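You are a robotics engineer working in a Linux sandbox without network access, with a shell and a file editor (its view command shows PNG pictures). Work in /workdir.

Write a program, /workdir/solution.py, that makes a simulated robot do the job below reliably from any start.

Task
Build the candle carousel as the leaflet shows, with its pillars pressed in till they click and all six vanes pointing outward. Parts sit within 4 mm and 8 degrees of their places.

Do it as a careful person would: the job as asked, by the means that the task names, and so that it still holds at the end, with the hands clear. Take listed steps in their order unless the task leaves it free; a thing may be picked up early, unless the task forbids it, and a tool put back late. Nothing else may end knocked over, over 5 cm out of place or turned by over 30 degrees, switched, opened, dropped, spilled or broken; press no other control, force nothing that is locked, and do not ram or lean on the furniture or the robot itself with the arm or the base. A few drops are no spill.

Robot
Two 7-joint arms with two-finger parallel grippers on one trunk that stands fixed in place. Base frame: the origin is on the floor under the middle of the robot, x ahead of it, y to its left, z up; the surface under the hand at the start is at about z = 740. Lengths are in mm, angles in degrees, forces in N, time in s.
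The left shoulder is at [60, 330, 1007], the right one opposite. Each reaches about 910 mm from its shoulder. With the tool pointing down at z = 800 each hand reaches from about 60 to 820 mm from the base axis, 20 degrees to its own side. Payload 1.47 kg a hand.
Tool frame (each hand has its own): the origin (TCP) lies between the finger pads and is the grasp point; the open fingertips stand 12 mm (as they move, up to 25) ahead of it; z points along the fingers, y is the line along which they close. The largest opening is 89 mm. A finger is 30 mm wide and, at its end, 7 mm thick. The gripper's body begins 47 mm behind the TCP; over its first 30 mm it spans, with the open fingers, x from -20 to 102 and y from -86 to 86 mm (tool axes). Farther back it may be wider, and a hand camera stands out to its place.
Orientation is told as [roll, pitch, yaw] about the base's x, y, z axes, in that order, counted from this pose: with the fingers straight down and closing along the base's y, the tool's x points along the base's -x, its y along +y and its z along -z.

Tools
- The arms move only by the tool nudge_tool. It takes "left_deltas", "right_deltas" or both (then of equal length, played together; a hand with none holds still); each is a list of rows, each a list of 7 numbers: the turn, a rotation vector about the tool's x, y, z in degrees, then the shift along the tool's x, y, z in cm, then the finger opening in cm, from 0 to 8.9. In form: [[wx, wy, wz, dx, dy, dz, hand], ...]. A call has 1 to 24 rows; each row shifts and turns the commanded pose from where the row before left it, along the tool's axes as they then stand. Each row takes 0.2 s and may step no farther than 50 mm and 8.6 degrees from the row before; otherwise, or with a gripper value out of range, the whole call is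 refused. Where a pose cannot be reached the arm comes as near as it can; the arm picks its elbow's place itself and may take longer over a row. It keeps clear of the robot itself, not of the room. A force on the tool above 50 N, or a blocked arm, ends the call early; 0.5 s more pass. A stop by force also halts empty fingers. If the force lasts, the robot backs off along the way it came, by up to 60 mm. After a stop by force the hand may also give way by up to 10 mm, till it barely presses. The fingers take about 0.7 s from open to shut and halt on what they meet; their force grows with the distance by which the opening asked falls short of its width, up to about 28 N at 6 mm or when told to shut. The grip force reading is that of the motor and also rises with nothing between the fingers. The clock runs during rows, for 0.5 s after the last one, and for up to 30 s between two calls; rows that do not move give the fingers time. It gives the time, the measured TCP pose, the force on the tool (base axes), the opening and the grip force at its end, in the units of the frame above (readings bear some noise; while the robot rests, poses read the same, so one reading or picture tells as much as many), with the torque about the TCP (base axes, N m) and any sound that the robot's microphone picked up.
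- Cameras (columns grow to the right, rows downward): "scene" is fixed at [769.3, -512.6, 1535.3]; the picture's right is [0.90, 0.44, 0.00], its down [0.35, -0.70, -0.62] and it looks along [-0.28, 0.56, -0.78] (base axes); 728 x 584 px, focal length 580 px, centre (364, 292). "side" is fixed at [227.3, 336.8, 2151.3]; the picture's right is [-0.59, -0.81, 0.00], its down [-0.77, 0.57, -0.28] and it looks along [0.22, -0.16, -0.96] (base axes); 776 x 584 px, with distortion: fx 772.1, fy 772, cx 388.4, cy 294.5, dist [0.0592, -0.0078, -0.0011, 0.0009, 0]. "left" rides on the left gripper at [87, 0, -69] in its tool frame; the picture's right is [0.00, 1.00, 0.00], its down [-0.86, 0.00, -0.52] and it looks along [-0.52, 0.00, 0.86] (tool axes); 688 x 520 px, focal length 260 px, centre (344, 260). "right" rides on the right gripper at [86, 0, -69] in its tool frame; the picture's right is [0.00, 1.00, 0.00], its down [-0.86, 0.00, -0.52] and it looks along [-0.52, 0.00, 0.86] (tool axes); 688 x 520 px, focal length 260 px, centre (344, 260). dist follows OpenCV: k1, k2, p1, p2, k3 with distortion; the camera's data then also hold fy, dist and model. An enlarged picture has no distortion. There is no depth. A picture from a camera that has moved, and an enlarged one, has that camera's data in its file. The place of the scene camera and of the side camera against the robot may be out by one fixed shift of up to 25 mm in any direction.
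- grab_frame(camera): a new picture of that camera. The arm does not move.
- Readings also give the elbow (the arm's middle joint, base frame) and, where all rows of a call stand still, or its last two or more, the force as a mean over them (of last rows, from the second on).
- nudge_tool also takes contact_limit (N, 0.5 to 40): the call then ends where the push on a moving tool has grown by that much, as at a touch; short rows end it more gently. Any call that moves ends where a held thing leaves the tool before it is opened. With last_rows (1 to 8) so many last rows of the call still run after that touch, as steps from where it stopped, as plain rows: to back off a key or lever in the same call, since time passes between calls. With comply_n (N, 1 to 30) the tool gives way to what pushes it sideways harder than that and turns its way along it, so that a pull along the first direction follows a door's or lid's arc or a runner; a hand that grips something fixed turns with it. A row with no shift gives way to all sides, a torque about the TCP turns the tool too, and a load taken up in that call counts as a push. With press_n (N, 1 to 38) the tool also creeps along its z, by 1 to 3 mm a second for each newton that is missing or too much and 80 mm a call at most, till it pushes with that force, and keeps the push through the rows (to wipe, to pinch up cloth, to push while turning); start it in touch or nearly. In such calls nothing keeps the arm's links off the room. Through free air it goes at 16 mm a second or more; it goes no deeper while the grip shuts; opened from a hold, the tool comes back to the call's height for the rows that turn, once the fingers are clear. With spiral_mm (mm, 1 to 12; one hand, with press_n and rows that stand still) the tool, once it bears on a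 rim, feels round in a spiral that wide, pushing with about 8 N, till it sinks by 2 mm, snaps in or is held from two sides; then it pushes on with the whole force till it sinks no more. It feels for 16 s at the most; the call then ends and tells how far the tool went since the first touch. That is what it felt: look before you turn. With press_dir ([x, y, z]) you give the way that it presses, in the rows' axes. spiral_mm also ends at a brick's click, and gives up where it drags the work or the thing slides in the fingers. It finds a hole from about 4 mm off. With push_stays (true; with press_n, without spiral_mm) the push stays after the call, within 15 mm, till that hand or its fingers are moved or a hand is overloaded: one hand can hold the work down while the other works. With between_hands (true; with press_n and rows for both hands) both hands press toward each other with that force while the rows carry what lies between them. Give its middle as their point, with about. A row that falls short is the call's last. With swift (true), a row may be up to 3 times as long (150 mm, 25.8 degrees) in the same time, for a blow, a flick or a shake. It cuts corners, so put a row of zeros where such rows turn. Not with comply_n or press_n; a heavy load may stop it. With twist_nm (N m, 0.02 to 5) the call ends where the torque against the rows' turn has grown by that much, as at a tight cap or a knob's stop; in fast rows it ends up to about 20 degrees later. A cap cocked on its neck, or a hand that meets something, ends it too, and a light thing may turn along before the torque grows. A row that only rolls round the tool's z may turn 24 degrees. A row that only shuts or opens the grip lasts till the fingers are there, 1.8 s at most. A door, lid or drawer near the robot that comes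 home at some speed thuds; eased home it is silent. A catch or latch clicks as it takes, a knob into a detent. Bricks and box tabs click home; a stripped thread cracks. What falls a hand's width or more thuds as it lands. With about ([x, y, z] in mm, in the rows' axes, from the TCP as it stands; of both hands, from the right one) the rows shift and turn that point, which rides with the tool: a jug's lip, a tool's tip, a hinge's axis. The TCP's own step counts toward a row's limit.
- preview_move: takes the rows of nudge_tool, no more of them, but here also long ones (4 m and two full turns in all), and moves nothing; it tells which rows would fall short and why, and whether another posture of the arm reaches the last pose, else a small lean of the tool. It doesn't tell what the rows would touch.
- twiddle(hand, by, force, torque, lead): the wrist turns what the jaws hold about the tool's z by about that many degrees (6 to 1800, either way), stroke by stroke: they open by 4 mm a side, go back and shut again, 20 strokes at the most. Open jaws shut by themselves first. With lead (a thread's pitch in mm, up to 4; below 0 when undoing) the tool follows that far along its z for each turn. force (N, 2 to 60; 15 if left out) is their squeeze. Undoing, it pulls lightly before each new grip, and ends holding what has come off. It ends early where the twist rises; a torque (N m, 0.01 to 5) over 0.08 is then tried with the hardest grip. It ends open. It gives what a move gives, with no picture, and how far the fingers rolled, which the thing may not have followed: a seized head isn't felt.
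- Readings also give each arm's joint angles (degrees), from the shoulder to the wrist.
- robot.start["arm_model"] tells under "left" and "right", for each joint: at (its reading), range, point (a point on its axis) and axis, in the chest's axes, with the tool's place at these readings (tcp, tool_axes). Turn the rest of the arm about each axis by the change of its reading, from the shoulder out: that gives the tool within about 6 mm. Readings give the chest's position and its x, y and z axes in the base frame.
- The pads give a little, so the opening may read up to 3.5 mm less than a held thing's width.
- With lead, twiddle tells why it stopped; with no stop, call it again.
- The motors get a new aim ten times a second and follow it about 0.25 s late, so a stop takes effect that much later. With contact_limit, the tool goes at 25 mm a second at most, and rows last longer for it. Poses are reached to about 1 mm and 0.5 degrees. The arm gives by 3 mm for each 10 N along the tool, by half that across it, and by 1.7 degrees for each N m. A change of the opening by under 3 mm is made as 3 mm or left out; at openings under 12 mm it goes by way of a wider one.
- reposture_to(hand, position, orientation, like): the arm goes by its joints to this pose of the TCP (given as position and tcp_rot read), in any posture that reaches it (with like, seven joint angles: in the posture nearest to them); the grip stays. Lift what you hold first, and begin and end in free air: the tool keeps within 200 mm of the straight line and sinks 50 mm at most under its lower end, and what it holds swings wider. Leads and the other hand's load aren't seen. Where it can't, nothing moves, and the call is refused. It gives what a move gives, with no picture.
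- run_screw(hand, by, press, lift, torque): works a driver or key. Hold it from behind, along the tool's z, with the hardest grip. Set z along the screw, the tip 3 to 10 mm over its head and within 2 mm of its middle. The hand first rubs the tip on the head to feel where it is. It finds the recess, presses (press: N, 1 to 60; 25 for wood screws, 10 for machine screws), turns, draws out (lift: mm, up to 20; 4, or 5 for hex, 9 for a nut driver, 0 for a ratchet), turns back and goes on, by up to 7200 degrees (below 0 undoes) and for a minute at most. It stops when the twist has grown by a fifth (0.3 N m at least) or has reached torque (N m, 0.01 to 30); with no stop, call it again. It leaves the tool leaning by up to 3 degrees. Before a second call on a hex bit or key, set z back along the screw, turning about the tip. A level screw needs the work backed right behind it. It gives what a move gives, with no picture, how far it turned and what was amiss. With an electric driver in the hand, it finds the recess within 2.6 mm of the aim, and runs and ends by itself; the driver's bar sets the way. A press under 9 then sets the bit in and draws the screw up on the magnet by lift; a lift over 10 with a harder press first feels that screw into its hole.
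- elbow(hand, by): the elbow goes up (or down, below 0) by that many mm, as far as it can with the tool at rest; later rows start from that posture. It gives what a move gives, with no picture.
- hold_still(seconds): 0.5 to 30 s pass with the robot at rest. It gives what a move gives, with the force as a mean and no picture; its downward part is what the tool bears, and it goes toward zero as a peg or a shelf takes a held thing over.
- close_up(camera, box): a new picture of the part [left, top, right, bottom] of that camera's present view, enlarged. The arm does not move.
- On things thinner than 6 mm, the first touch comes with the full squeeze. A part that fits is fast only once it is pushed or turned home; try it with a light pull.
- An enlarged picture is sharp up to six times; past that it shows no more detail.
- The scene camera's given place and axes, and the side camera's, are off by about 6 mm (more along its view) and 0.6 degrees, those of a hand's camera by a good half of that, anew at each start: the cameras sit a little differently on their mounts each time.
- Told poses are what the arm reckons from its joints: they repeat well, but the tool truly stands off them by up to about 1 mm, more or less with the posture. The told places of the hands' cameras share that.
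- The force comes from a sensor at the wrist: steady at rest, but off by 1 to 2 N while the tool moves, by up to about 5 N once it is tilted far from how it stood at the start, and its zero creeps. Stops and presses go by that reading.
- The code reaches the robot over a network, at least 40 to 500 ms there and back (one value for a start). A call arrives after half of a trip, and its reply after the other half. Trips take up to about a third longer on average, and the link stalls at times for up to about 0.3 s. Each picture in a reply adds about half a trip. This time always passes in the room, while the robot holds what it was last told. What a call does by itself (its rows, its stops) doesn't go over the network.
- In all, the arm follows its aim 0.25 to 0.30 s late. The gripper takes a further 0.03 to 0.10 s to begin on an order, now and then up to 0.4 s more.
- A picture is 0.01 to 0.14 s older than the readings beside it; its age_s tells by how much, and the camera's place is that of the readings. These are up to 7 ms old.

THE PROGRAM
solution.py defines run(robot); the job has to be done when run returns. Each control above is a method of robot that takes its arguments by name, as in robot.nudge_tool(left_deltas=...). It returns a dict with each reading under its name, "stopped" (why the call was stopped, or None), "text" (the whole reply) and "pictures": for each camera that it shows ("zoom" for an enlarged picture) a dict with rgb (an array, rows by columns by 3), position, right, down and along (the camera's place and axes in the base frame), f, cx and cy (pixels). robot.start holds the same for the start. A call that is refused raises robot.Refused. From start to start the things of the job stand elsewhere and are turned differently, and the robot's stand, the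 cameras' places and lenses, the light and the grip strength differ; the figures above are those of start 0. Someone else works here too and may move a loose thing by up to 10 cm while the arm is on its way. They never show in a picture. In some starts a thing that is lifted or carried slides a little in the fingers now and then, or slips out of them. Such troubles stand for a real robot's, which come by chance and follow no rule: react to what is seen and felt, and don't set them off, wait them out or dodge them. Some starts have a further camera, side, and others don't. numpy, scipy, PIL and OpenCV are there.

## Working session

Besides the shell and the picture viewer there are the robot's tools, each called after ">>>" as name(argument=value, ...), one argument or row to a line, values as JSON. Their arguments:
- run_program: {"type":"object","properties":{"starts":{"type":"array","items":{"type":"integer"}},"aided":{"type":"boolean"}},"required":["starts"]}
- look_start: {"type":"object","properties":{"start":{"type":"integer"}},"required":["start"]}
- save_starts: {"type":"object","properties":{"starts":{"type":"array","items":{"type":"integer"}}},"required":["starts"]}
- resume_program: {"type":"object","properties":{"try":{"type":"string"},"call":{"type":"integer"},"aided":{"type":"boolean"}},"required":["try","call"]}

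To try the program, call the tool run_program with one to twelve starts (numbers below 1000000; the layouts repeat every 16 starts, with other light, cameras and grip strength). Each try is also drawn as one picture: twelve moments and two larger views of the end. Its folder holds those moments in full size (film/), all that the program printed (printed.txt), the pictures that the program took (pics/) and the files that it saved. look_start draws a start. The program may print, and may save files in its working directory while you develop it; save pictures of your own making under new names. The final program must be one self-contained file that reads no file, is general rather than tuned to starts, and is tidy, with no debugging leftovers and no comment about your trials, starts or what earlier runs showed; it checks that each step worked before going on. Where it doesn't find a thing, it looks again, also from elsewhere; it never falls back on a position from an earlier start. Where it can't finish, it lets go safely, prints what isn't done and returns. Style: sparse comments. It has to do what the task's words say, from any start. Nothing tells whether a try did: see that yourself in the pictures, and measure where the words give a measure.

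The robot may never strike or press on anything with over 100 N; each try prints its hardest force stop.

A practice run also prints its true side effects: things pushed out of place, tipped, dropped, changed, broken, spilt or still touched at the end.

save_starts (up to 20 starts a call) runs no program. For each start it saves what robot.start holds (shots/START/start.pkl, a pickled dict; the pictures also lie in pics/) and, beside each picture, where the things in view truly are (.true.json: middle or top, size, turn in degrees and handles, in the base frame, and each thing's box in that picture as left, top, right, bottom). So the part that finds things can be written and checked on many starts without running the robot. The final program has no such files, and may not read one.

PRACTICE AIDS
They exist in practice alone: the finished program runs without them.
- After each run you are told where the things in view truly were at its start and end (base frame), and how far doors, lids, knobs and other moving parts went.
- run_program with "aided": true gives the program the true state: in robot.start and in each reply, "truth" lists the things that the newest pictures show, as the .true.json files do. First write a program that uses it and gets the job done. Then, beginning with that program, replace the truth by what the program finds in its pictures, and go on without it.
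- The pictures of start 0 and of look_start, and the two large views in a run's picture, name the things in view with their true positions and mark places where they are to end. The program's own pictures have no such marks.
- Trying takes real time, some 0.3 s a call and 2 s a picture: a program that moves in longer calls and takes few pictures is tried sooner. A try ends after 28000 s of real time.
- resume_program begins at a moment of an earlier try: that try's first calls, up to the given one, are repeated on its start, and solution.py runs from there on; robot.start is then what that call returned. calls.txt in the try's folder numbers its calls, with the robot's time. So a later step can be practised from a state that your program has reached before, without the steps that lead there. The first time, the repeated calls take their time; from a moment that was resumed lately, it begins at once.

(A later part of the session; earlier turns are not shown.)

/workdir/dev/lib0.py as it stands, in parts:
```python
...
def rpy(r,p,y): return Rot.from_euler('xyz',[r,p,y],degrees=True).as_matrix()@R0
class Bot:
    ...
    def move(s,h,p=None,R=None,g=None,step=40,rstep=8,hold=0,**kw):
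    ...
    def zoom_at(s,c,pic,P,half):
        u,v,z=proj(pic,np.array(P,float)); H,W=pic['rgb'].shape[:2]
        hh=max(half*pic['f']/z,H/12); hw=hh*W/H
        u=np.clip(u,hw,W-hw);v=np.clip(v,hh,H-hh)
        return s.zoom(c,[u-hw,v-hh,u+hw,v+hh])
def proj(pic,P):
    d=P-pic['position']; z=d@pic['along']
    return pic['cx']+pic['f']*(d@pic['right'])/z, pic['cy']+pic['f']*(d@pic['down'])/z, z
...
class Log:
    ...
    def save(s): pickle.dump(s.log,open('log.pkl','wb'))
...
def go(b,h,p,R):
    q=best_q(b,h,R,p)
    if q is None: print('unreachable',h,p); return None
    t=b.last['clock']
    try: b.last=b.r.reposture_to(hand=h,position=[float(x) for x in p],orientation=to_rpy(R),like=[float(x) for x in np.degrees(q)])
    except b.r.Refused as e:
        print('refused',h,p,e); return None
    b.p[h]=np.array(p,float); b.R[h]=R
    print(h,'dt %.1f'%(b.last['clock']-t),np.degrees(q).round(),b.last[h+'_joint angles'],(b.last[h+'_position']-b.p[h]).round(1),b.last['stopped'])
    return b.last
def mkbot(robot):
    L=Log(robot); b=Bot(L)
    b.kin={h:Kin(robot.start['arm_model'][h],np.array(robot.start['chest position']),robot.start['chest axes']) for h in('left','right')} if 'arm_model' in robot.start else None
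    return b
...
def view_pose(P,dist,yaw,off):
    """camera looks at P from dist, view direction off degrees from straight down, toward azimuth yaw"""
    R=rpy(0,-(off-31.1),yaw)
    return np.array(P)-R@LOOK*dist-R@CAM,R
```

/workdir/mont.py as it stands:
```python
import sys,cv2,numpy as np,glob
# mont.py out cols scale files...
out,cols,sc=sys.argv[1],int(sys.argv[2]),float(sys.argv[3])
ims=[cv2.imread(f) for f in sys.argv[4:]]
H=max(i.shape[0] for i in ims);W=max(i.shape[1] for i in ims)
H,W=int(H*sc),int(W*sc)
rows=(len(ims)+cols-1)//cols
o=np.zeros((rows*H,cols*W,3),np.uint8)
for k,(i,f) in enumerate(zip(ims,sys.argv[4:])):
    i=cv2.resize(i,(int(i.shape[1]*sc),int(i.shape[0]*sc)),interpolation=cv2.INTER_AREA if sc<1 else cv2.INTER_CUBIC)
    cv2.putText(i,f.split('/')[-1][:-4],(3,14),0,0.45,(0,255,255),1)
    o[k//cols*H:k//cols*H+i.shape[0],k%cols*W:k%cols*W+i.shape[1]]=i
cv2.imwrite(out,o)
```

View /workdir/v/a.png

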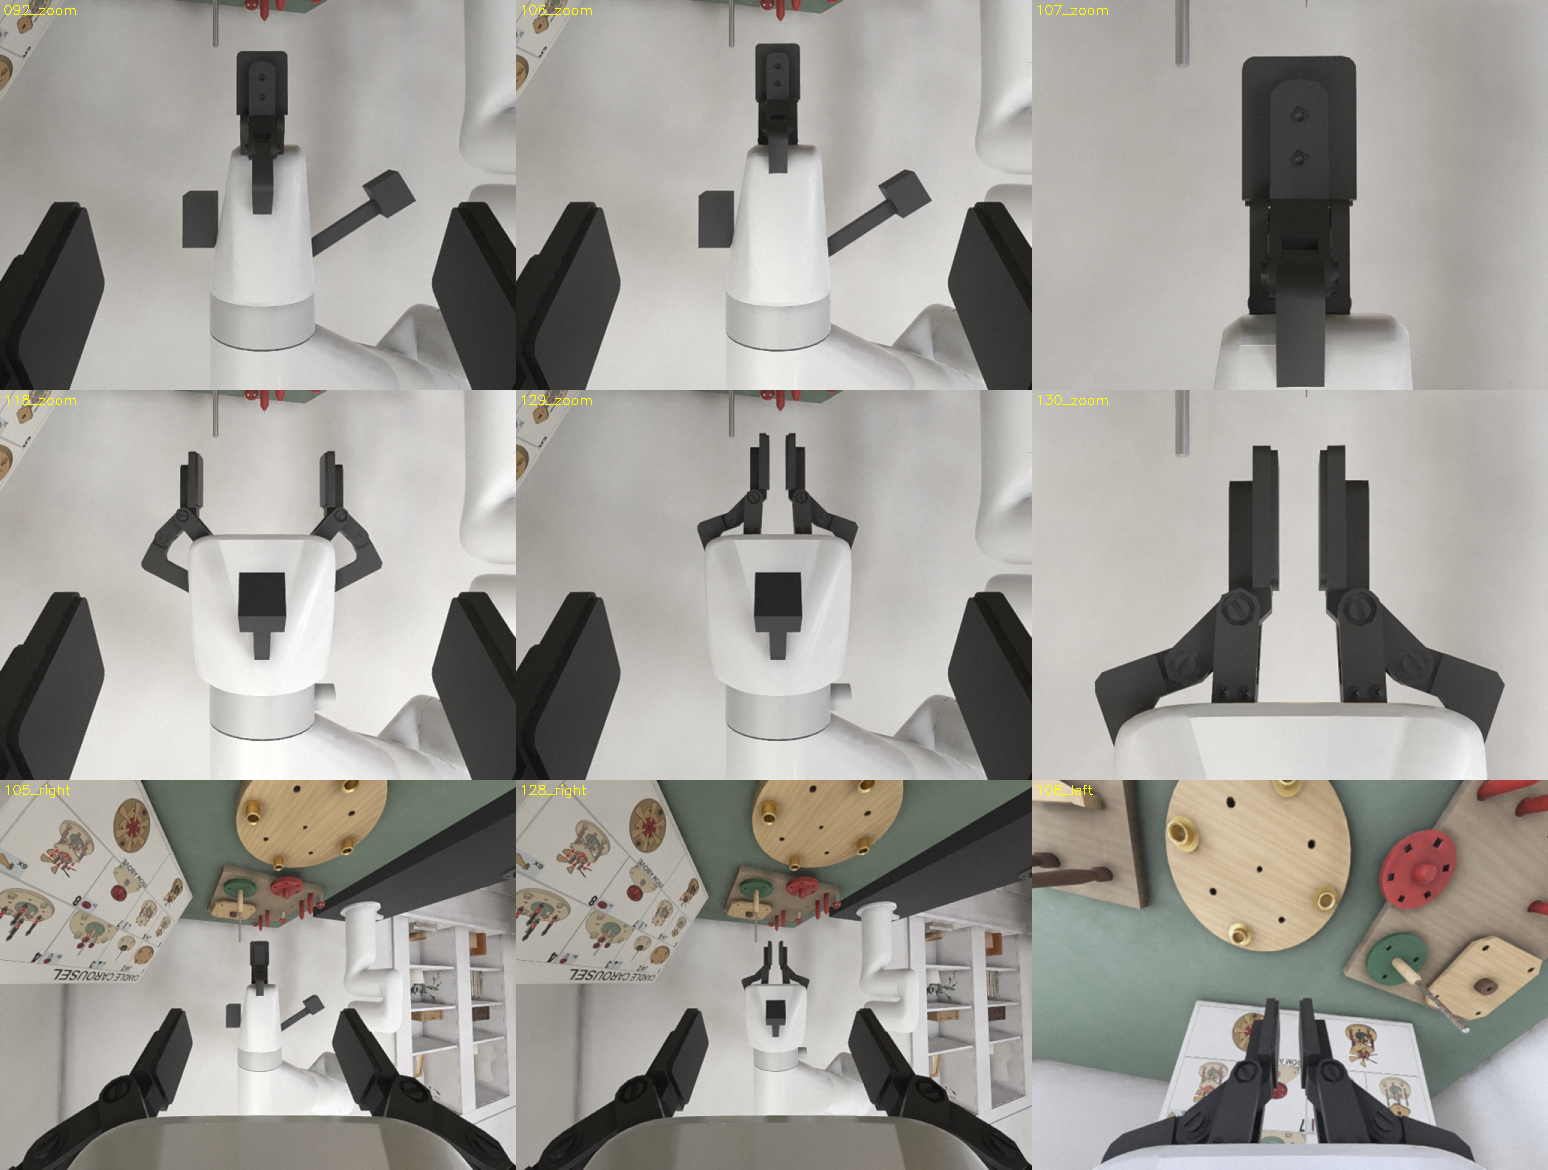

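```bash
cd /workdir && cat > dev/dv.py <<'E'
import sys,pickle,glob,json,cv2,numpy as np
sys.path.insert(0,'/workdir/dev')
from scipy.spatial.transform import Rotation as Rot
from lib0 import rpy,proj
np.set_printoptions(suppress=True,precision=2,linewidth=170)
def load(run):
    d=glob.glob(f'/workdir/runs/{run:03d}_*')[0]
    log=pickle.load(open(d+'/log.pkl','rb'))
    files=sorted(f for f in glob.glob(d+'/pics/*.png') if not f.split('/')[-1].startswith('000'))
    out=[];last=log[0][2];i=0
    for n,kw,r in log[1:]:
        if 'left_position' in r: last=r
        for c,p in r['pictures'].items():
            p=dict(p);p['file']=files[i];p['n']=int(files[i].split('/')[-1][:3]);i+=1
            p['cam']=kw['camera'];p['zoom']=c=='zoom';p['state']=last;p['rgb']=cv2.imread(p['file'])[...,::-1].copy()
            out.append(p)
    return out,log
E
cat > dev/cal1.py <<'E'
from dv import *
from scipy.optimize import least_squares
pics,log=load(5)
C=np.array([465,62,757.]); yaw=np.radians(-93)
H=np.array([C]+[C+66*np.array([np.cos(a),np.sin(a),0]) for a in yaw+np.pi/4+np.arange(4)*np.pi/2])
def blob(p,P):
    u,v,z=proj(p,P); r=int(12*p['f']/z)
    g=p['rgb'].astype(float).mean(2); x0,y0=int(u)-r,int(v)-r
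    if x0<0 or y0<0 or x0+2*r>=g.shape[1] or y0+2*r>=g.shape[0]: return None
    w=g[y0:y0+2*r,x0:x0+2*r]; bg=np.median(w); lo=np.percentile(w,1)
    n,l,st,c=cv2.connectedComponentsWithStats((w<lo+0.3*(bg-lo)).astype(np.uint8))
    if n<2: return None
    i=1+st[1:,4].argmax(); d=2*max(st[i,2],st[i,3])/2*z/p['f']
    if not 4<d<11: return None
    return c[i]+[x0,y0]+0.5,d
def cor(p,x):
    M=np.array([p['right'],p['down'],p['along']]).T
    q=dict(p); q['position']=p['position']+M@x[:3]
    q['right'],q['down'],q['along']=(M@Rot.from_rotvec(x[3:6],degrees=True).as_matrix()).T
    return q
if __name__=='__main__':
  for h in('left','right'):
    obs=[]
    for p in pics:
        if p['zoom'] and p['cam']==h and p['n']<86:
            for i,P in enumerate(H):
                b=blob(p,P)
                if b: obs.append((p,i,*b))
            R=rpy(*p['state'][h+'_tcp_rot']); M=np.array([p['right'],p['down'],p['along']]).T
            print(p['n'],R.T@(p['position']-p['state'][h+'_position']),Rot.from_matrix(R.T@M).as_euler('zyx',degrees=True),[round(o[3],1) for o in obs if o[0] is p])
    def res(x):
        r=[]
        for p,i,uv,d in obs:
            u,v,z=proj(cor(p,x),x[6+3*i:9+3*i]); r+=[(u-uv[0])*z/p['f'],(v-uv[1])*z/p['f']]
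        return np.array(r)
    s=least_squares(res,np.r_[np.zeros(6),H.ravel()],loss='soft_l1',f_scale=0.5)
    print(h,s.x[:6],'rms',s.fun.std()); X=s.x[6:].reshape(-1,3);print(X,np.linalg.norm(X-X[0],axis=1))
    print('sd',np.sqrt(np.diag(np.linalg.inv(s.jac.T@s.jac)))[:9]*s.fun.std())
    r=s.fun.reshape(-1,2)
    for n in sorted({o[0]['n'] for o in obs}):
        m=np.array([o[0]['n']==n for o in obs]); print(n,r[m].mean(0),r[m].std(0))
E
cd dev && python3 cal1.py
```

```text
5 [ 86.67   1.11 -70.42] [ 89.98 -31.14   0.05] [np.float64(6.2), np.float64(8.2), np.float64(7.9), np.float64(8.4), np.float64(8.4)]
10 [ 86.74   0.9  -70.5 ] [ 90.03 -31.07   0.02] [np.float64(6.2), np.float64(8.2), np.float64(8.3), np.float64(8.3), np.float64(8.4)]
14 [ 86.73   1.04 -70.61] [ 90.04 -31.13   0.02] [np.float64(6.2), np.float64(8.2), np.float64(8.2), np.float64(8.2), np.float64(8.2)]
19 [ 86.59   1.07 -70.5 ] [ 90.   -31.12  -0.08] [np.float64(6.5), np.float64(8.3), np.float64(8.2), np.float64(8.6), np.float64(8.4)]
23 [ 86.66   1.19 -70.32] [ 89.94 -31.14  -0.07] [np.float64(6.2), np.float64(8.4), np.float64(8.3), np.float64(8.3), np.float64(8.1)]
28 [ 86.73   0.94 -70.55] [ 89.97 -31.13  -0.11] [np.float64(6.2), np.float64(8.2), np.float64(8.5), np.float64(8.2), np.float64(8.2)]
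32 [ 86.72   0.95 -70.62] [ 90.04 -31.16   0.01] [np.float64(6.2), np.float64(8.2), np.float64(8.5), np.float64(8.2), np.float64(8.1)]
37 [ 86.8    0.85 -70.17] [ 89.99 -31.17   0.02] [np.float64(6.2), np.float64(8.3), np.float64(8.3), np.float64(8.5), np.float64(8.4)]
42 [ 86.82   1.22 -70.29] [ 90.06 -31.08   0.07] [np.float64(5.9), np.float64(8.0), np.float64(8.0), np.float64(8.3), np.float64(8.3)]
left [-0.79 -0.93  3.91 -0.22  0.08 -0.03] rms 0.08400873104409651
[[464.51  61.4  759.2 ]
 [508.99  12.66 759.21]
 [513.23 105.89 759.07]
 [420.01 110.15 759.15]
 [415.76  16.93 759.26]] [ 0.   65.98 65.98 66.01 65.98]
sd [0.06 0.11 0.29 0.02 0.01 0.16 0.03 0.03 0.15]
5 [-0.06 -0.08] [0.01 0.01]
10 [0.08 0.  ] [0.05 0.02]
14 [0.04 0.14] [0.02 0.02]
19 [-0.01 -0.13] [0.02 0.03]
23 [-0.15  0.02] [0.02 0.02]
28 [0.09 0.01] [0.04 0.03]
32 [ 0.08 -0.03] [0.03 0.03]
37 [-0.12  0.08] [0.02 0.02]
42 [ 0.05 -0.02] [0.02 0.03]
48 [ 88.14   0.5  -69.43] [ 89.97 -31.09   0.05] [np.float64(6.2), np.float64(7.9), np.float64(8.2), np.float64(8.1), np.float64(8.1)]
52 [ 88.27   0.71 -69.47] [ 89.97 -31.11  -0.01] [np.float64(6.2), np.float64(7.9), np.float64(8.0), np.float64(8.0), np.float64(8.2)]
57 [ 88.59   0.53 -69.25] [ 90.   -31.15   0.05] [np.float64(6.2), np.float64(7.8), np.float64(8.3), np.float64(8.2), np.float64(7.8)]
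61 [ 88.44   0.81 -69.38] [ 90.06 -31.22   0.08] [np.float64(6.2), np.float64(8.3), np.float64(8.4), np.float64(8.0), np.float64(8.2)]
66 [ 88.59   0.35 -69.04] [ 90.04 -31.21  -0.06] [np.float64(6.2), np.float64(8.0), np.float64(8.0), np.float64(7.8), np.float64(8.0)]
70 [ 88.51   0.45 -69.43] [ 89.93 -31.13  -0.08] [np.float64(5.9), np.float64(8.2), np.float64(8.2), np.float64(7.9), np.float64(7.9)]
75 [ 88.12   0.39 -69.18] [ 89.97 -31.12  -0.08] [np.float64(6.2), np.float64(8.2), np.float64(8.1), np.float64(8.1), np.float64(7.9)]
79 [ 88.37   0.34 -69.36] [ 90.   -31.11   0.03] [np.float64(5.9), np.float64(8.2), np.float64(8.3), np.float64(8.2), np.float64(8.3)]
84 [ 88.36   0.54 -69.56] [ 90.01 -31.11   0.09] [np.float64(6.2), np.float64(8.1), np.float64(8.4), np.float64(8.1), np.float64(8.4)]
right [-3.48  1.12 -1.59 -0.07  0.09 -0.22] rms 0.12930905640567597
[[464.86  61.84 757.2 ]
 [509.57  13.47 757.32]
 [513.22 106.58 757.23]
 [420.1  110.25 756.99]
 [416.46  17.12 757.16]] [ 0.   65.87 65.88 65.93 65.89]
sd [0.11 0.18 0.48 0.03 0.02 0.26 0.05 0.05 0.24]
48 [0.09 0.12] [0.03 0.04]
52 [-0.19 -0.12] [0.06 0.04]
57 [-0.06 -0.06] [0.04 0.04]
61 [ 0.13 -0.12] [0.02 0.07]
66 [0.11 0.25] [0.04 0.04]
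70 [ 0.03 -0.08] [0.08 0.06]
75 [-0.13  0.  ] [0.05 0.  ]
79 [0.04 0.17] [0.03 0.03]
84 [-0.02 -0.14] [0.05 0.05]
```

```bash
cd /workdir/dev && cat >> dv.py <<'E'
def cor(p,x):
    x=np.array(x,float)
    M=np.array([p['right'],p['down'],p['along']]).T
    q=dict(p); q['position']=p['position']+M@x[:3]
    q['right'],q['down'],q['along']=(M@Rot.from_rotvec(x[3:6],degrees=True).as_matrix()).T
    return q
def rect(p,O,U,V,ur,vr,k,grid=10,gain=1.0):
    us=np.arange(ur[0],ur[1],1/k)+0.5/k; vs=np.arange(vr[1],vr[0],-1/k)-0.5/k
    P=np.array(O)+us[None,:,None]*np.array(U)+vs[:,None,None]*np.array(V)
    u,v,z=proj(p,P)
    im=cv2.remap(p['rgb'],(u-.5).astype('f4'),(v-.5).astype('f4'),cv2.INTER_LINEAR)[...,::-1]
    im=(255*(im/255.)**(1/gain)).astype('u1').copy(); ov=im.copy()
    for a in range(int(np.ceil(ur[0]/grid))*grid,int(ur[1])+1,grid):
        x=int((a-ur[0])*k); cv2.line(ov,(x,0),(x,im.shape[0]),(255,255,0),1)
    for a in range(int(np.ceil(vr[0]/grid))*grid,int(vr[1])+1,grid):
        y=int((vr[1]-a)*k); cv2.line(ov,(0,y),(im.shape[1],y),(255,255,0),1)
    im=cv2.addWeighted(im,0.65,ov,0.35,0)
    st=grid*int(np.ceil(30/(grid*k)))
    for a in range(int(np.ceil(ur[0]/st))*st,int(ur[1])+1,st): cv2.putText(im,str(a),(int((a-ur[0])*k)+1,10),0,0.35,(255,0,0),1)
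    for a in range(int(np.ceil(vr[0]/st))*st,int(vr[1])+1,st): cv2.putText(im,str(a),(1,int((vr[1]-a)*k)-2),0,0.35,(255,0,0),1)
    return im
def hcat(ims):
    H=max(i.shape[0] for i in ims)
    return np.hstack([np.pad(i,((0,H-i.shape[0]),(0,4),(0,0))) for i in ims])
def vcat(ims):
    W=max(i.shape[1] for i in ims)
    return np.vstack([np.pad(i,((0,4),(0,W-i.shape[1]),(0,0))) for i in ims])
E
cat > m1.py <<'E'
from dv import *
pics,log=load(5); P={p['n']:cor(p,[-3.48,1.12,-1.59,-0.07,0.09,-0.22]) for p in pics}
def fr(p): return np.array(p['state']['left_position']),rpy(*p['state']['left_tcp_rot'])
ims=[]
O,R=fr(P[106]); a=rect(P[106],O,R[:,0],R[:,2],(-70,120),(-200,35),2.4,gain=1.5)
O,R=fr(P[118]); b=rect(P[118],O,R[:,1],R[:,2],(-100,100),(-200,35),2.4,gain=1.5)
O,R=fr(P[130]); c=rect(P[130],O,R[:,1],R[:,2],(-60,60),(-60,30),5,5,gain=1.5)
O,R=fr(P[107]); d=rect(P[107],O-R[:,1]*10,R[:,0],R[:,2],(-30,30),(-60,30),5,5,gain=1.5)
cv2.imwrite('../v/a.png',vcat([hcat([a,b]),hcat([c,d])]))
for n in (119,122,125,130,133):
    O,R=fr(P[n]); k=20
    im=rect(P[n],O+R[:,0]*11,R[:,1],R[:,2],(-60,60),(-10,35),k,1000).mean(2)<110
    im[:30]=0;im[:,:40]=0
    top=35-np.where(im.sum(1)>40)[0][0]/k; row=im[int((35-top+3)*k)]; e=np.where(np.diff(row.astype(int)))[0]/k-60
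    print(n,P[n]['state']['left_grip_width'],top,e)
E
python3 m1.py
```

```text
119 88.8 13.55 [-52.2  -43.7   42.5   51.45]
122 39.6 25.35 [-27.5  -20.    18.95  26.55]
125 19.5 26.4 [-17.4  -10.15   9.2   16.5 ]
130 11.7 26.2 [-13.3   -6.35   5.35  12.35]
133 0.0 25.4 [-6.45  5.6 ]
```

View /workdir/v/a.png

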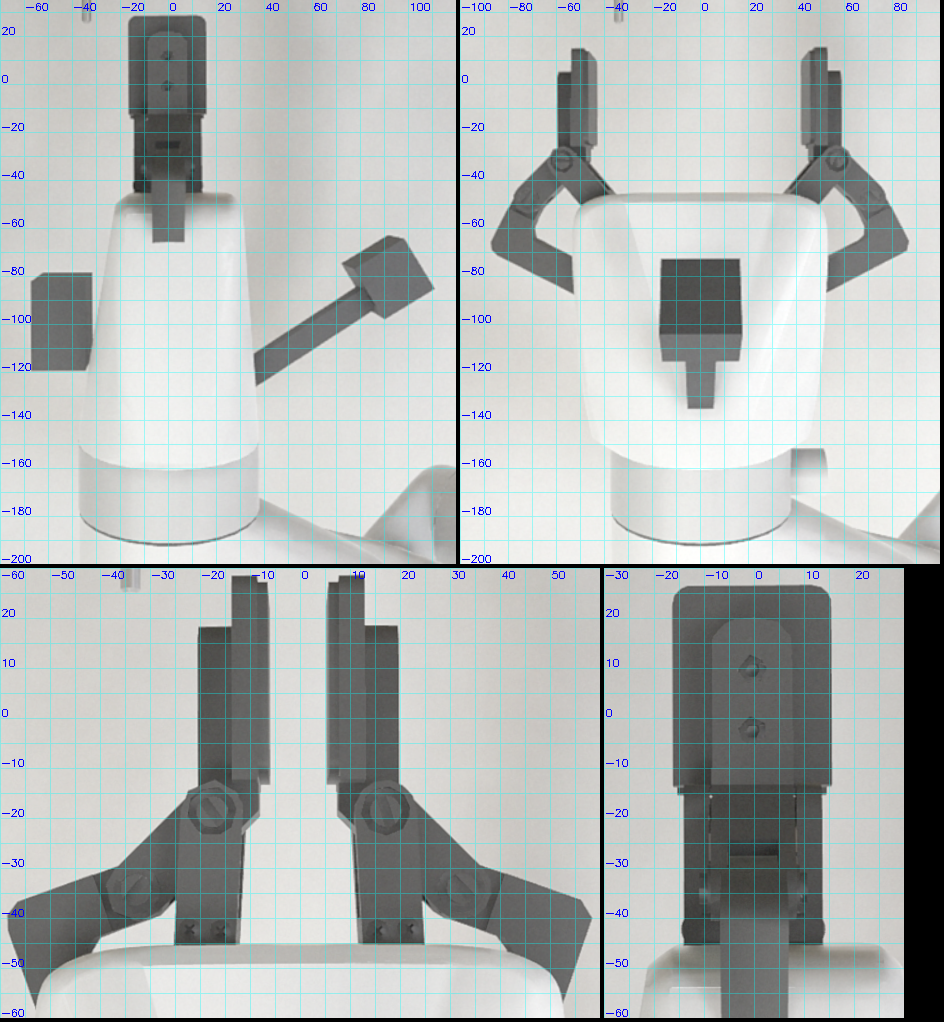

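```bash
cd /workdir
cd dev && cat > m2.py <<'E'
from dv import *
def L(f):
    p={k:np.array(v) if isinstance(v,list) else v for k,v in json.load(open(f+'.json')).items()}; p['rgb']=cv2.imread(f+'.png')[...,::-1].copy(); return p
p=L('../runs/004_start5/pics/031_right'); a=np.radians(-88+90)
U=np.array([np.cos(a),np.sin(a),0]);V=np.array([-np.sin(a),np.cos(a),0])
A=rect(p,[526,-196,758],U,V,(-110,200),(-200,90),2.2)
p=L('../shots/1/pics/000_left'); a=np.radians(-100+90)
U=np.array([np.cos(a),np.sin(a),0]);V=np.array([-np.sin(a),np.cos(a),0])
B=rect(p,[447,337,758],U,V,(-130,190),(-70,240),2.2)
cv2.imwrite('../v/a.png',hcat([A,B]))
E
python3 m2.py
```

```text
(no output)
```

View /workdir/v/a.png

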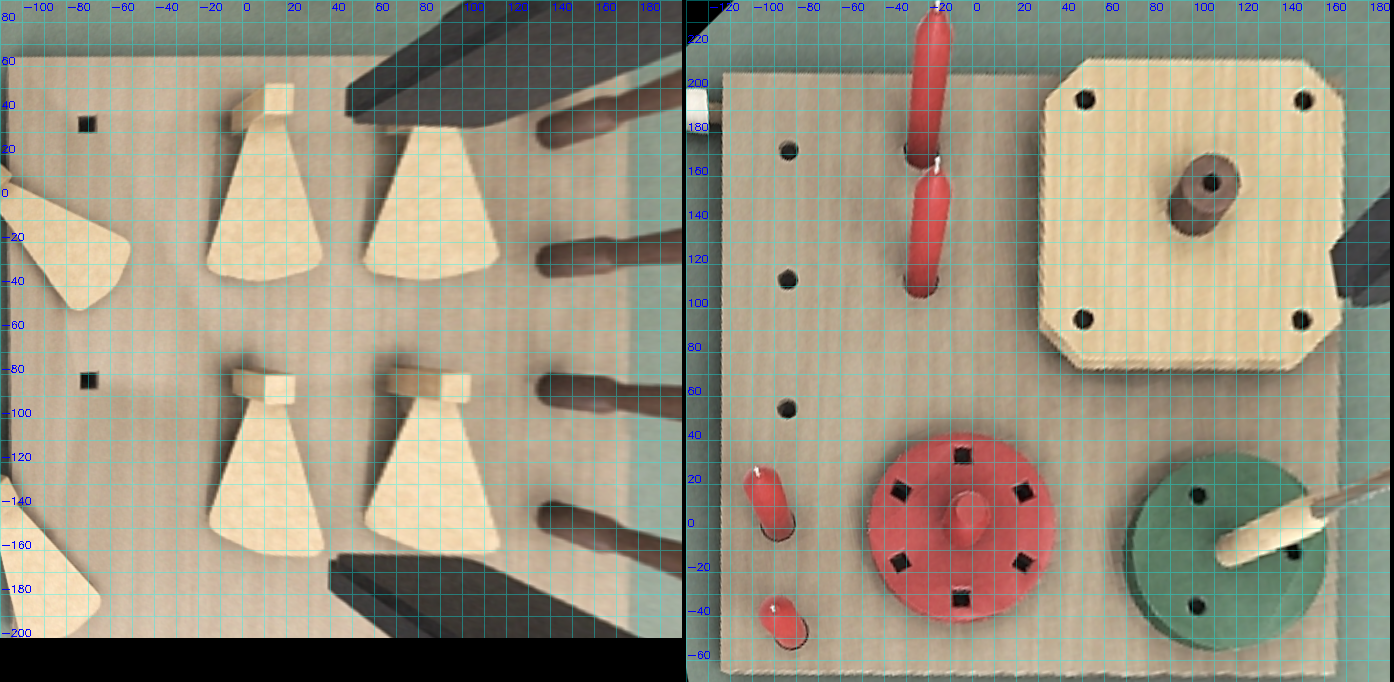

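```bash
cd /workdir && cat >> dev/lib0.py <<'E'
def tipz(w): return -30+np.sqrt(55**2-((w-18)/2)**2)
def show(b,h,s,*keys):
    r=b.last; print(s,'t%.0f'%r['clock'],r[h+'_position'],'F',r[h+'_force'],'w',r[h+'_grip_width'],r[h+'_grip_force'],r['stopped'],{k:v for k,v in r.items() if k not in b.r.start and k not in('pictures',) and 'allow' not in k} or '')
E
sed -i "s/^    print(h,'dt/    if 0: print(h,'dt/" dev/lib0.py
cat > dev/e3.py <<'E'
def run(robot):
    b=mkbot(robot)
    try: main(b)
    finally: b.r.save()
def main(b):
    C=np.array([512,113,758.])
    park={'left':([350,430,1050],rpy(0,0,50)),'right':([350,-400,1050],rpy(0,0,-50))}
    go(b,'right',*park['right'])
    for h,sg in(('left',1),('right',-1)):
        for (d,y,o) in ((250,0,-5),(250,0,62),(250,60,0),(250,70,55),(250,140,15),(260,210,5),(260,280,50),(250,290,0)):
            p,R=view_pose(C,d,sg*y,o)
            if go(b,h,p,R) is None: continue
            b.last=b.r.hold_still(seconds=0.5)
            pic=b.pic(h); b.zoom_at(h,pic,C,80)
            if o>50: b.zoom_at(h,pic,C+[-88,0,10],25)
        go(b,h,*park[h])
    a=np.radians(-81+90); U=np.array([np.cos(a),np.sin(a),0]);V=np.array([-np.sin(a),np.cos(a),0])
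    O=np.array([443,-116,0.])
    P=np.array([480,40,1000.])
    jobs=[('left','turntable',[561,307,875],7,0,90,[(0,60,90),(0,115,30),(0,0,30)]),
          ('left','plate',[566,452,776],24,-10,30,[(0,5,70),(0,5,25)]),
          ('left','hub',[447,337,774],17,0,30,[(0,5,45)]),
          ('left','candle',[449,452,790],14,-10,40,[(0,10,42)]),
          ('left','toad',[316,420,771],24,0,30,[(0,8,28)]),
          ('right','pillar',O+142*U-87*V+[0,0,845],16,9,40,[(0,38,66),(0,85,22),(0,-10,22)]),
          ('right','vane',O+[0,0,773]-115*V+32*V,12,-81,30,[(0,8,22),(0,8,75)])]
    for h,name,T,w,yaw,lift,zs in jobs:
        o='right' if h=='left' else 'left'; sg=1 if h=='left' else -1
        T=np.array(T,float)+[0,0,tipz(w)]; R=rpy(0,0,yaw)
        go(b,h,T+[0,0,110],R); b.move(h,g=w+22,hold=3)
        pic=b.pic(h); b.zoom_at(h,pic,T-[0,0,35],60)
        b.move(h,T+[0,0,30]); b.move(h,T,step=10,contact_limit=10); show(b,h,name+' down')
        b.move(h,g=0,hold=4); show(b,h,name+' grip')
        b.move(h,T+[0,0,20],step=5); show(b,h,name+' up')
        b.move(h,T+[0,0,150])
        tip=P-[0,0,tipz(w)]
        go(b,o,*view_pose(tip,230,sg*70,86))
        for k,(yy,tilt) in enumerate([(sg*70,0),(sg*70,45),(sg*160,0)]):
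            if k==2 and name not in('vane',): continue
            if k==1 and name not in('plate','hub','turntable'): continue
            go(b,h,P,rpy(0,tilt,yy)); b.last=b.r.hold_still(seconds=0.5)
            pic=b.pic(o)
            for dx,dz,half in zs: b.zoom_at(o,pic,P+b.R[h][:,2]*(tipz(w)+dz),half)
            if k==0: pic=b.pic(h); b.zoom_at(h,pic,tip-[0,0,zs[0][1]],45)
        show(b,h,name+' shown')
        go(b,o,*park[o])
        go(b,h,T+[0,0,150],R); b.move(h,T+[0,0,25]); b.move(h,T+[0,0,0.5],step=5,contact_limit=8); show(b,h,name+' back')
        b.move(h,g=w+22,hold=4); b.move(h,T+[0,0,130])
        if name=='toad': go(b,h,*park[h])
E
cat dev/kin.py dev/lib0.py dev/e3.py > solution.py
```

```text
(no output)
```

>>> run_program(
  starts=[1],
)

```text
start 1: the program ran to its end; ended at 389 s after 239 calls; force stops 0; side effects: none; picture: runs/006_start1/film.png
truly, at the start (base frame, mm): carousel base middle [512.0, 113.0, 758.0], turned -90.0 degrees; green turntable middle [561.0, 307.0, 823.0], turned -100.0 degrees; red toadstool middle [352.0, 555.0, 750.0], turned 78.0 degrees; red toadstool middle [307.0, 487.0, 763.0], turned -14.0 degrees; red toadstool middle [316.0, 420.0, 763.0], turned 135.0 degrees; carousel top plate middle [566.0, 452.0, 777.0], turned -100.0 degrees; red fan hub middle [447.0, 337.0, 774.0], turned -100.0 degrees; fan vane middle [330.0, -90.0, 755.0], turned -68.0 degrees; fan vane middle [366.0, -257.0, 755.0], turned -45.0 degrees; fan vane middle [443.0, -116.0, 763.0], turned -81.0 degrees; fan vane middle [461.0, -229.0, 763.0], turned -81.0 degrees; fan vane middle [540.0, -326.0, 751.0], turned 12.0 degrees; fan vane middle [531.0, -218.0, 763.0], turned -81.0 degrees; thin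 red candle middle [460.0, 510.0, 779.0], turned -100.0 degrees; thin red candle middle [449.0, 452.0, 779.0], turned -100.0 degrees; thin red candle middle [367.0, 355.0, 779.0], turned -100.0 degrees
truly, at the end (base frame, mm): carousel base middle [512.0, 113.0, 758.0], turned -90.0 degrees; green turntable middle [561.0, 307.0, 823.0], turned -102.0 degrees; red toadstool middle [352.0, 555.0, 750.0], turned 78.0 degrees; red toadstool middle [307.0, 487.0, 763.0], turned -14.0 degrees; red toadstool middle [316.0, 419.0, 764.0], turned 147.0 degrees; carousel top plate middle [569.0, 451.0, 777.0], turned -100.0 degrees; red fan hub middle [447.0, 337.0, 774.0], turned -100.0 degrees; fan vane middle [329.0, -90.0, 755.0], turned -68.0 degrees; fan vane middle [366.0, -257.0, 755.0], turned -45.0 degrees; fan vane middle [443.0, -116.0, 763.0], turned -81.0 degrees; fan vane middle [461.0, -229.0, 763.0], turned -81.0 degrees; fan vane middle [540.0, -326.0, 751.0], turned 11.0 degrees; fan vane middle [530.0, -218.0, 763.0], turned -81.0 degrees; thin red candle middle [460.0, 510.0, 779.0], turned -100.0 degrees; thin red candle middle [449.0, 452.0, 779.0], turned -100.0 degrees; thin red candle middle [367.0, 355.0, 779.0], turned -100.0 degrees
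 [0.0, 0.0, -0.9] w 17.7 26.0 None 
hub shown t198 [479.8, 39.9, 1000.4] F [0.3, -0.9, -0.6] w 17.7 25.7 None {'left_mean force': [0.23, -0.97, -0.59], 'right_mean force': [0.15, 0.23, -0.57]}
hub back t208 [446.6, 336.6, 799.8] F [0.1, 0.3, -0.4] w 17.7 25.9 None 
candle down t225 [448.8, 452.2, 814.4] F [0.0, -0.2, 0.0] w 35.7 0.1 None 
candle grip t227 [448.9, 452.1, 815.6] F [0.5, -0.1, 2.2] w 13.9 25.7 None {'left_mean force': [-0.01, -0.15, 1.5], 'right_mean force': [0.01, 0.31, -0.4]}
candle up t229 [448.1, 452.3, 835.0] F [0.0, 0.0, 0.0] w 13.9 25.9 None 
candle shown t241 [479.6, 40.1, 999.9] F [0.0, -0.1, 0.1] w 13.9 25.8 None {'left_mean force': [0.03, -0.04, -0.1], 'right_mean force': [0.11, 0.18, -0.62]}
candle back t255 [449.0, 452.2, 815.3] F [-0.3, -0.2, 0.2] w 13.9 25.8 None 
toad down t266 [315.7, 419.7, 795.5] F [-0.2, -0.1, -0.1] w 45.5 0.0 None 
toad grip t268 [315.7, 419.7, 795.6] F [0.0, -0.1, 0.0] w 24.9 25.7 None {'left_mean force': [-0.24, -0.15, 0.08], 'right_mean force': [0.03, 0.39, -0.62]}
toad up t269 [316.2, 419.7, 816.2] F [-0.1, -0.3, 0.0] w 24.9 26.1 None 
toad shown t281 [479.9, 40.1, 1000.0] F [-0.3, -0.5, 0.1] w 24.9 26.1 None {'left_mean force': [-0.21, -0.12, -0.01], 'right_mean force': [0.15, 0.3, -0.74]}
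toad back t296 [315.4, 420.3, 796.9] F [0.1, 0.0, -0.2] w 24.4 25.6 None 
pillar down t315 [596.8, -179.7, 869.6] F [0.0, 0.2, -0.4] w 38.0 0.0 None 
pillar grip t317 [596.9, -179.8, 869.7] F [-0.1, 0.3, -0.4] w 15.9 25.7 None {'left_mean force': [-0.11, 0.06, 0.15], 'right_mean force': [-0.14, 0.24, -0.36]}
pillar up t319 [597.0, -180.0, 890.0] F [-0.3, 0.1, -0.5] w 15.9 25.8 None 
refused right [ 480.   40. 1000.] it found no way there; nothing moved
pillar shown t327 [596.5, -180.0, 1019.7] F [-0.1, 0.4, -0.7] w 15.9 26.1 None {'left_mean force': [0.14, -1.78, -0.23], 'right_mean force': [-0.11, 0.32, -0.72]}
pillar back t339 [596.8, -179.3, 870.5] F [-0.1, 0.3, -0.4] w 15.9 25.8 None 
vane down t352 [456.1, -198.1, 797.9] F [-0.1, 0.2, -0.4] w 34.5 0.1 None 
vane grip t354 [456.2, -197.8, 798.0] F [0.9, 1.6, 0.1] w 12.8 25.9 None {'left_mean force': [-0.01, -0.03, 0.02], 'right_mean force': [0.52, 1.2, -0.2]}
vane up t356 [455.6, -198.1, 817.9] F [-0.1, 0.4, -0.5] w 12.8 25.3 None 
vane shown t372 [479.7, 39.9, 999.9] F [-0.1, 0.4, -0.7] w 12.8 25.6 None {'left_mean force': [0.15, -1.93, -0.19], 'right_mean force': [-0.14, 0.42, -0.57]}
vane back t385 [456.3, -198.3, 799.1] F [1.7, -0.9, 0.7] w 12.8 25.5 None
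```

```bash
cd /workdir/dev; head -20 ../runs/006_start1/printed.txt | cut -c1-130; cat > cal2.py <<'E'
from cal1 import *
pics,log=load(6)
C=np.array([512,113,758.]); yaw=np.radians(-90)
H=np.array([C]+[C+66*np.array([np.cos(a),np.sin(a),0]) for a in yaw+np.pi/4+np.arange(4)*np.pi/2])
print([(p['n'],p['cam'][0]) for p in pics if p['zoom']])
t_end=[r['clock'] for n,k,r in log if n=='nudge_tool'][0]
for h in('left','right'):
    obs=[]
    for p in pics:
        if p['zoom'] and p['cam']==h and p['state']['clock']<t_end and p['f']<1200:
            for i,P in enumerate(H):
                b=blob(p,P)
                if b: obs.append((p,i,*b))
    def res(x):
        r=[]
        for p,i,uv,d in obs:
            u,v,z=proj(cor(p,x),x[6+3*i:9+3*i]); r+=[(u-uv[0])*z/p['f'],(v-uv[1])*z/p['f']]
        return np.array(r)
    s=least_squares(res,np.r_[np.zeros(6),H.ravel()],loss='soft_l1',f_scale=0.5)
    print(h,list(s.x[:6].round(3)),'rms',s.fun.std()); X=s.x[6:].reshape(-1,3);print(X.mean(0),np.linalg.norm(X-X[0],axis=1))
    r=s.fun.reshape(-1,2)
    print([(n,r[np.array([o[0]['n']==n for o in obs])].mean(0)) for n in sorted({o[0]['n'] for o in obs})])
E
python3 cal2.py | sed 's/np.float64//g;s/array//g'
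```

```text
unreachable right [563.33082888 113.         900.0575491 ]
unreachable right [478.70090794 204.48850352 873.48257636]
unreachable right [525.25477462 149.41719398 903.99075376]
turntable down t83 [560.9, 306.6, 899.7] F [0.1, -0.1, 0.2] w 28.7 0.1 None 
turntable grip t85 [560.6, 306.7, 899.5] F [-0.3, 0.2, 0.2] w 6.1 25.5 None {'left_mean force': [-0.29, 0.07, 0.21], 'right_mean f
turntable up t87 [561.1, 306.9, 920.0] F [-0.3, 0.2, -0.4] w 6.1 25.3 None 
turntable shown t102 [480.0, 39.6, 999.6] F [0.1, -1.2, -0.6] w 6.1 24.9 None {'left_mean force': [0.2, -1.12, -0.73], 'right_mean
turntable back t113 [561.0, 306.6, 900.4] F [-0.1, -0.4, 0.0] w 6.1 25.1 None 
plate down t129 [565.7, 451.9, 801.1] F [0.1, -0.1, 0.4] w 46.1 0.1 None 
plate grip t131 [565.6, 451.7, 800.9] F [-0.3, -0.1, 0.6] w 23.5 26.3 None {'left_mean force': [0.01, -0.3, 0.53], 'right_mean for
plate up t133 [566.1, 452.5, 821.0] F [-0.2, -0.1, -0.8] w 23.5 26.1 None 
plate shown t149 [480.1, 39.8, 999.8] F [-0.1, -1.1, -1.2] w 23.5 25.9 None {'left_mean force': [0.01, -1.08, -1.06], 'right_mean 
  ! left [566.  452.  801.4] err [ 0.6 -0.5  8.1] stopped in row 5 (left hand): the force on the tool changed by as much as was as
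plate back t166 [566.6, 451.5, 809.5] F [-0.3, 0.1, 0.0] w 23.5 26.0 stopped in row 5 (left hand): the force on the tool changed b
hub down t178 [446.8, 336.5, 798.5] F [0.1, 0.1, 0.1] w 39.1 0.1 None 
hub grip t180 [446.7, 336.6, 798.5] F [-0.3, 0.4, 0.0] w 17.7 26.1 None {'left_mean force': [-0.16, 0.1, 0.17], 'right_mean force'
hub up t182 [446.1, 337.3, 818.6] F [0.0, 0.0, -0.9] w 17.7 26.0 None 
hub shown t198 [479.8, 39.9, 1000.4] F [0.3, -0.9, -0.6] w 17.7 25.7 None {'left_mean force': [0.23, -0.97, -0.59], 'right_mean fo
hub back t208 [446.6, 336.6, 799.8] F [0.1, 0.3, -0.4] w 17.7 25.9 None 
candle down t225 [448.8, 452.2, 814.4] F [0.0, -0.2, 0.0] w 35.7 0.1 None 
[(6, 'l'), (11, 'l'), (12, 'l'), (17, 'l'), (21, 'l'), (22, 'l'), (27, 'l'), (32, 'l'), (37, 'l'), (41, 'l'), (47, 'r'), (48, 'r'), (53, 'r'), (58, 'r'), (63, 'r'), (67, 'r'), (74, 'l'), (86, 'r'), (87, 'r'), (89, 'r'), (91, 'l'), (95, 'r'), (96, 'r'), (98, 'r'), (111, 'l'), (123, 'r'), (124, 'r'), (126, 'l'), (130, 'r'), (131, 'r'), (144, 'l'), (156, 'r'), (158, 'l'), (162, 'r'), (174, 'l'), (185, 'r'), (187, 'l'), (198, 'l'), (210, 'r'), (212, 'l'), (225, 'r'), (235, 'l'), (237, 'l'), (238, 'l'), (240, 'r'), (251, 'r'), (262, 'l'), (263, 'l'), (265, 'r'), (269, 'l'), (270, 'l')]
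left [(3.344), (6.278), (13.252), (0.206), (-0.177), (-0.534)] rms 0.12003943080702617
[511.84 113.2  758.98] [ 0.   63.52 63.52 63.53 63.52]
[(6, ([-0.1 ,  0.06])), (11, ([ 0.2, -0.1])), (17, ([-0.01, -0.09])), (21, ([-0.04,  0.2 ])), (27, ([-0.03,  0.04])), (32, ([ 0.14, -0.01])), (37, ([-0.06, -0.11])), (41, ([-0.08,  0.03]))]
right [(-3.986), (3.619), (10.743), (0.199), (0.041), (0.534)] rms 0.14200429237013745
[512.31 113.92 759.37] [ 0.   63.83 63.68 63.81 63.84]
[(47, ([-0.02, -0.16])), (53, ([0.02, 0.06])), (58, ([0.  , 0.19])), (63, ([-0.15, -0.21])), (67, ([0.14, 0.15]))]
```

```bash
cd /workdir/dev && cat > cal2.py <<'E'
from cal1 import *
def holes(c): return np.array([c[:3]]+[c[:3]+66*np.array([np.cos(a),np.sin(a),0]) for a in c[3]+np.pi/4+np.arange(4)*np.pi/2])
for run,c0,tmax in((5,[465,62,758,np.radians(-93)],86),(6,[512,113,758,-np.pi/2],70)):
  pics,log=load(run); c0=np.array(c0)
  for h in('left','right'):
    obs=[]
    for p in pics:
        if p['zoom'] and p['cam']==h and p['n']<tmax and p['f']<1290:
            for i,P in enumerate(holes(c0)):
                b=blob(p,P)
                if b: obs.append((p,i,*b))
    def res(x):
        r=[];H=holes(x[6:])
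        for p,i,uv,d in obs:
            u,v,z=proj(cor(p,x),H[i]); r+=[(u-uv[0])*z/p['f'],(v-uv[1])*z/p['f']]
        return np.array(r)
    s=least_squares(res,np.r_[np.zeros(6),c0],loss='soft_l1',f_scale=0.5)
    print(h,[float(v) for v in s.x[:6].round(3)],'rms %.3f'%s.fun.std(),s.x[6:9],np.degrees(s.x[9]).round(2))
E
python3 cal2.py;  P=../runs/006_start1/pics; python3 ../mont.py ../v/a.png 4 0.55 $P/{086,087,089,098,123,130,131,156,162,185,210,262}_zoom.png
```

```text
left [-0.792, -0.947, 3.869, -0.22, 0.085, 0.019] rms 0.086 [464.49  61.4  759.16] -92.66
right [-3.494, 1.141, -2.001, -0.066, 0.088, -0.169] rms 0.132 [464.85  61.84 757.19] -92.29
left [3.803, 6.497, 3.862, 0.206, -0.243, -0.425] rms 0.126 [511.84 113.2  759.04] -89.78
right [-4.558, 4.329, 2.308, 0.33, 0.146, 0.362] rms 0.152 [512.35 113.97 759.42] -89.78
```

View /workdir/v/a.png

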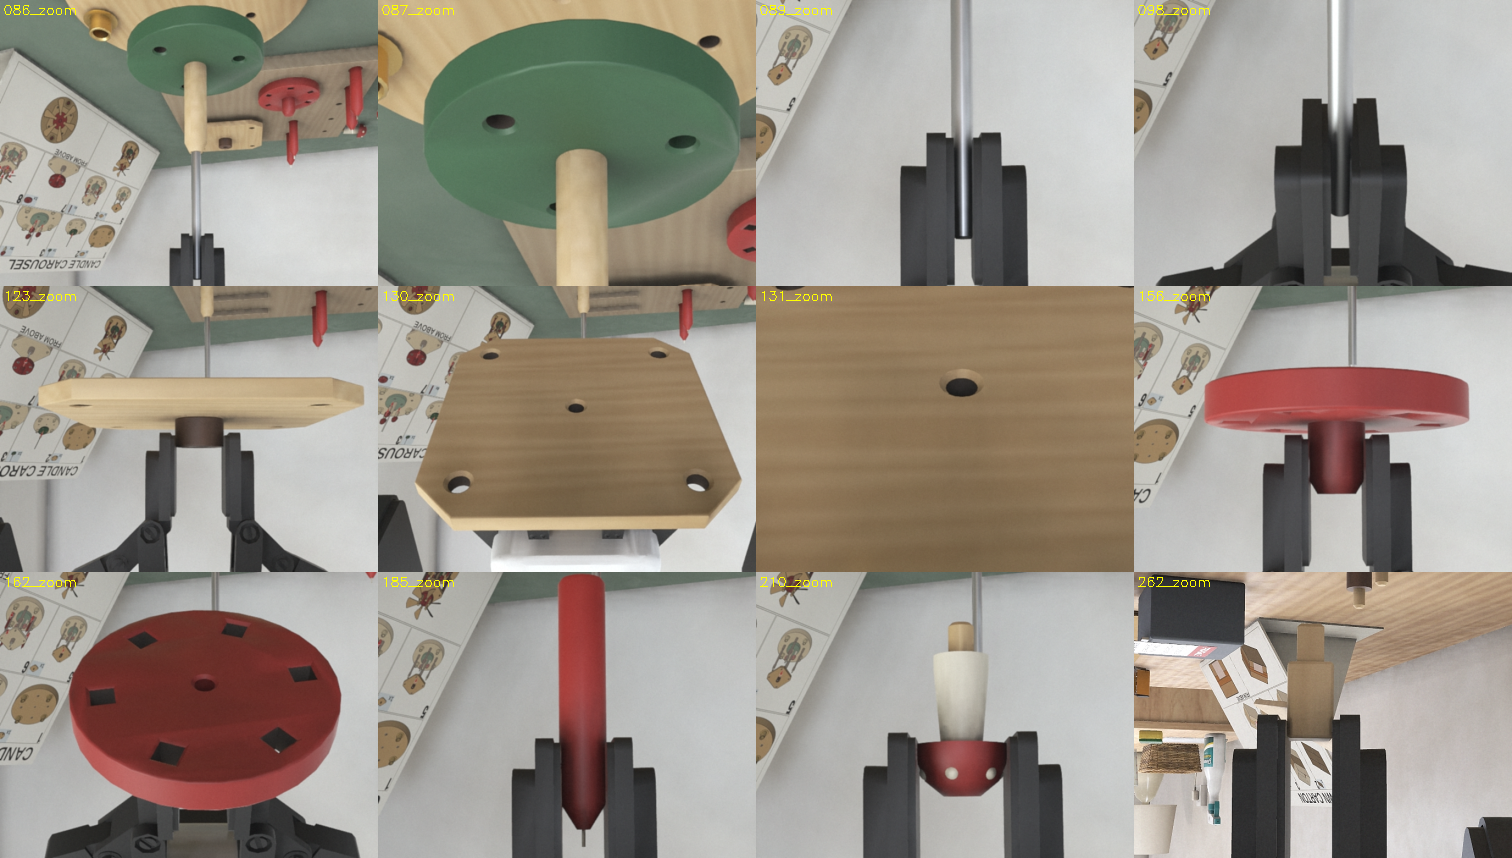

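```bash
cd /workdir/dev && cat > m3.py <<'E'
from dv import *
pics,log=load(6); X={'left':[3.803, 6.497, 3.862, 0.206, -0.243, -0.425],'right':[-4.558, 4.329, 2.308, 0.33, 0.146, 0.362]}
P={p['n']:cor(p,X[p['cam']]) for p in pics}
def fr(p,h): return np.array(p['state'][h+'_position']),rpy(*p['state'][h+'_tcp_rot'])
def rr(n,h,ur,vr,k,g=5,ax=1,off=0):
    O,R=fr(P[n],h); return rect(P[n],O+off*R[:,1-ax],R[:,ax],-R[:,2],ur,vr,k,g)
if __name__=='__main__':
  a=hcat([rr(86,'left',(-50,50),(-160,10),4),rr(185,'left',(-15,15),(-80,10),8),rr(210,'left',(-18,18),(-60,-5),12),rr(262,'right',(-15,15),(-55,-12),14)])
  b=hcat([rr(123,'left',(-75,75),(-50,-10),5),rr(156,'left',(-45,45),(-50,0),8)])
  cv2.imwrite('../v/a.png',vcat([a,b]))
E
python3 m3.py;  P=../runs/006_start1/pics; python3 ../mont.py ../v/b.png 4 0.55 $P/{095,096,269,270,225,240,265,126}_zoom.png
```

```text
(no output)
```

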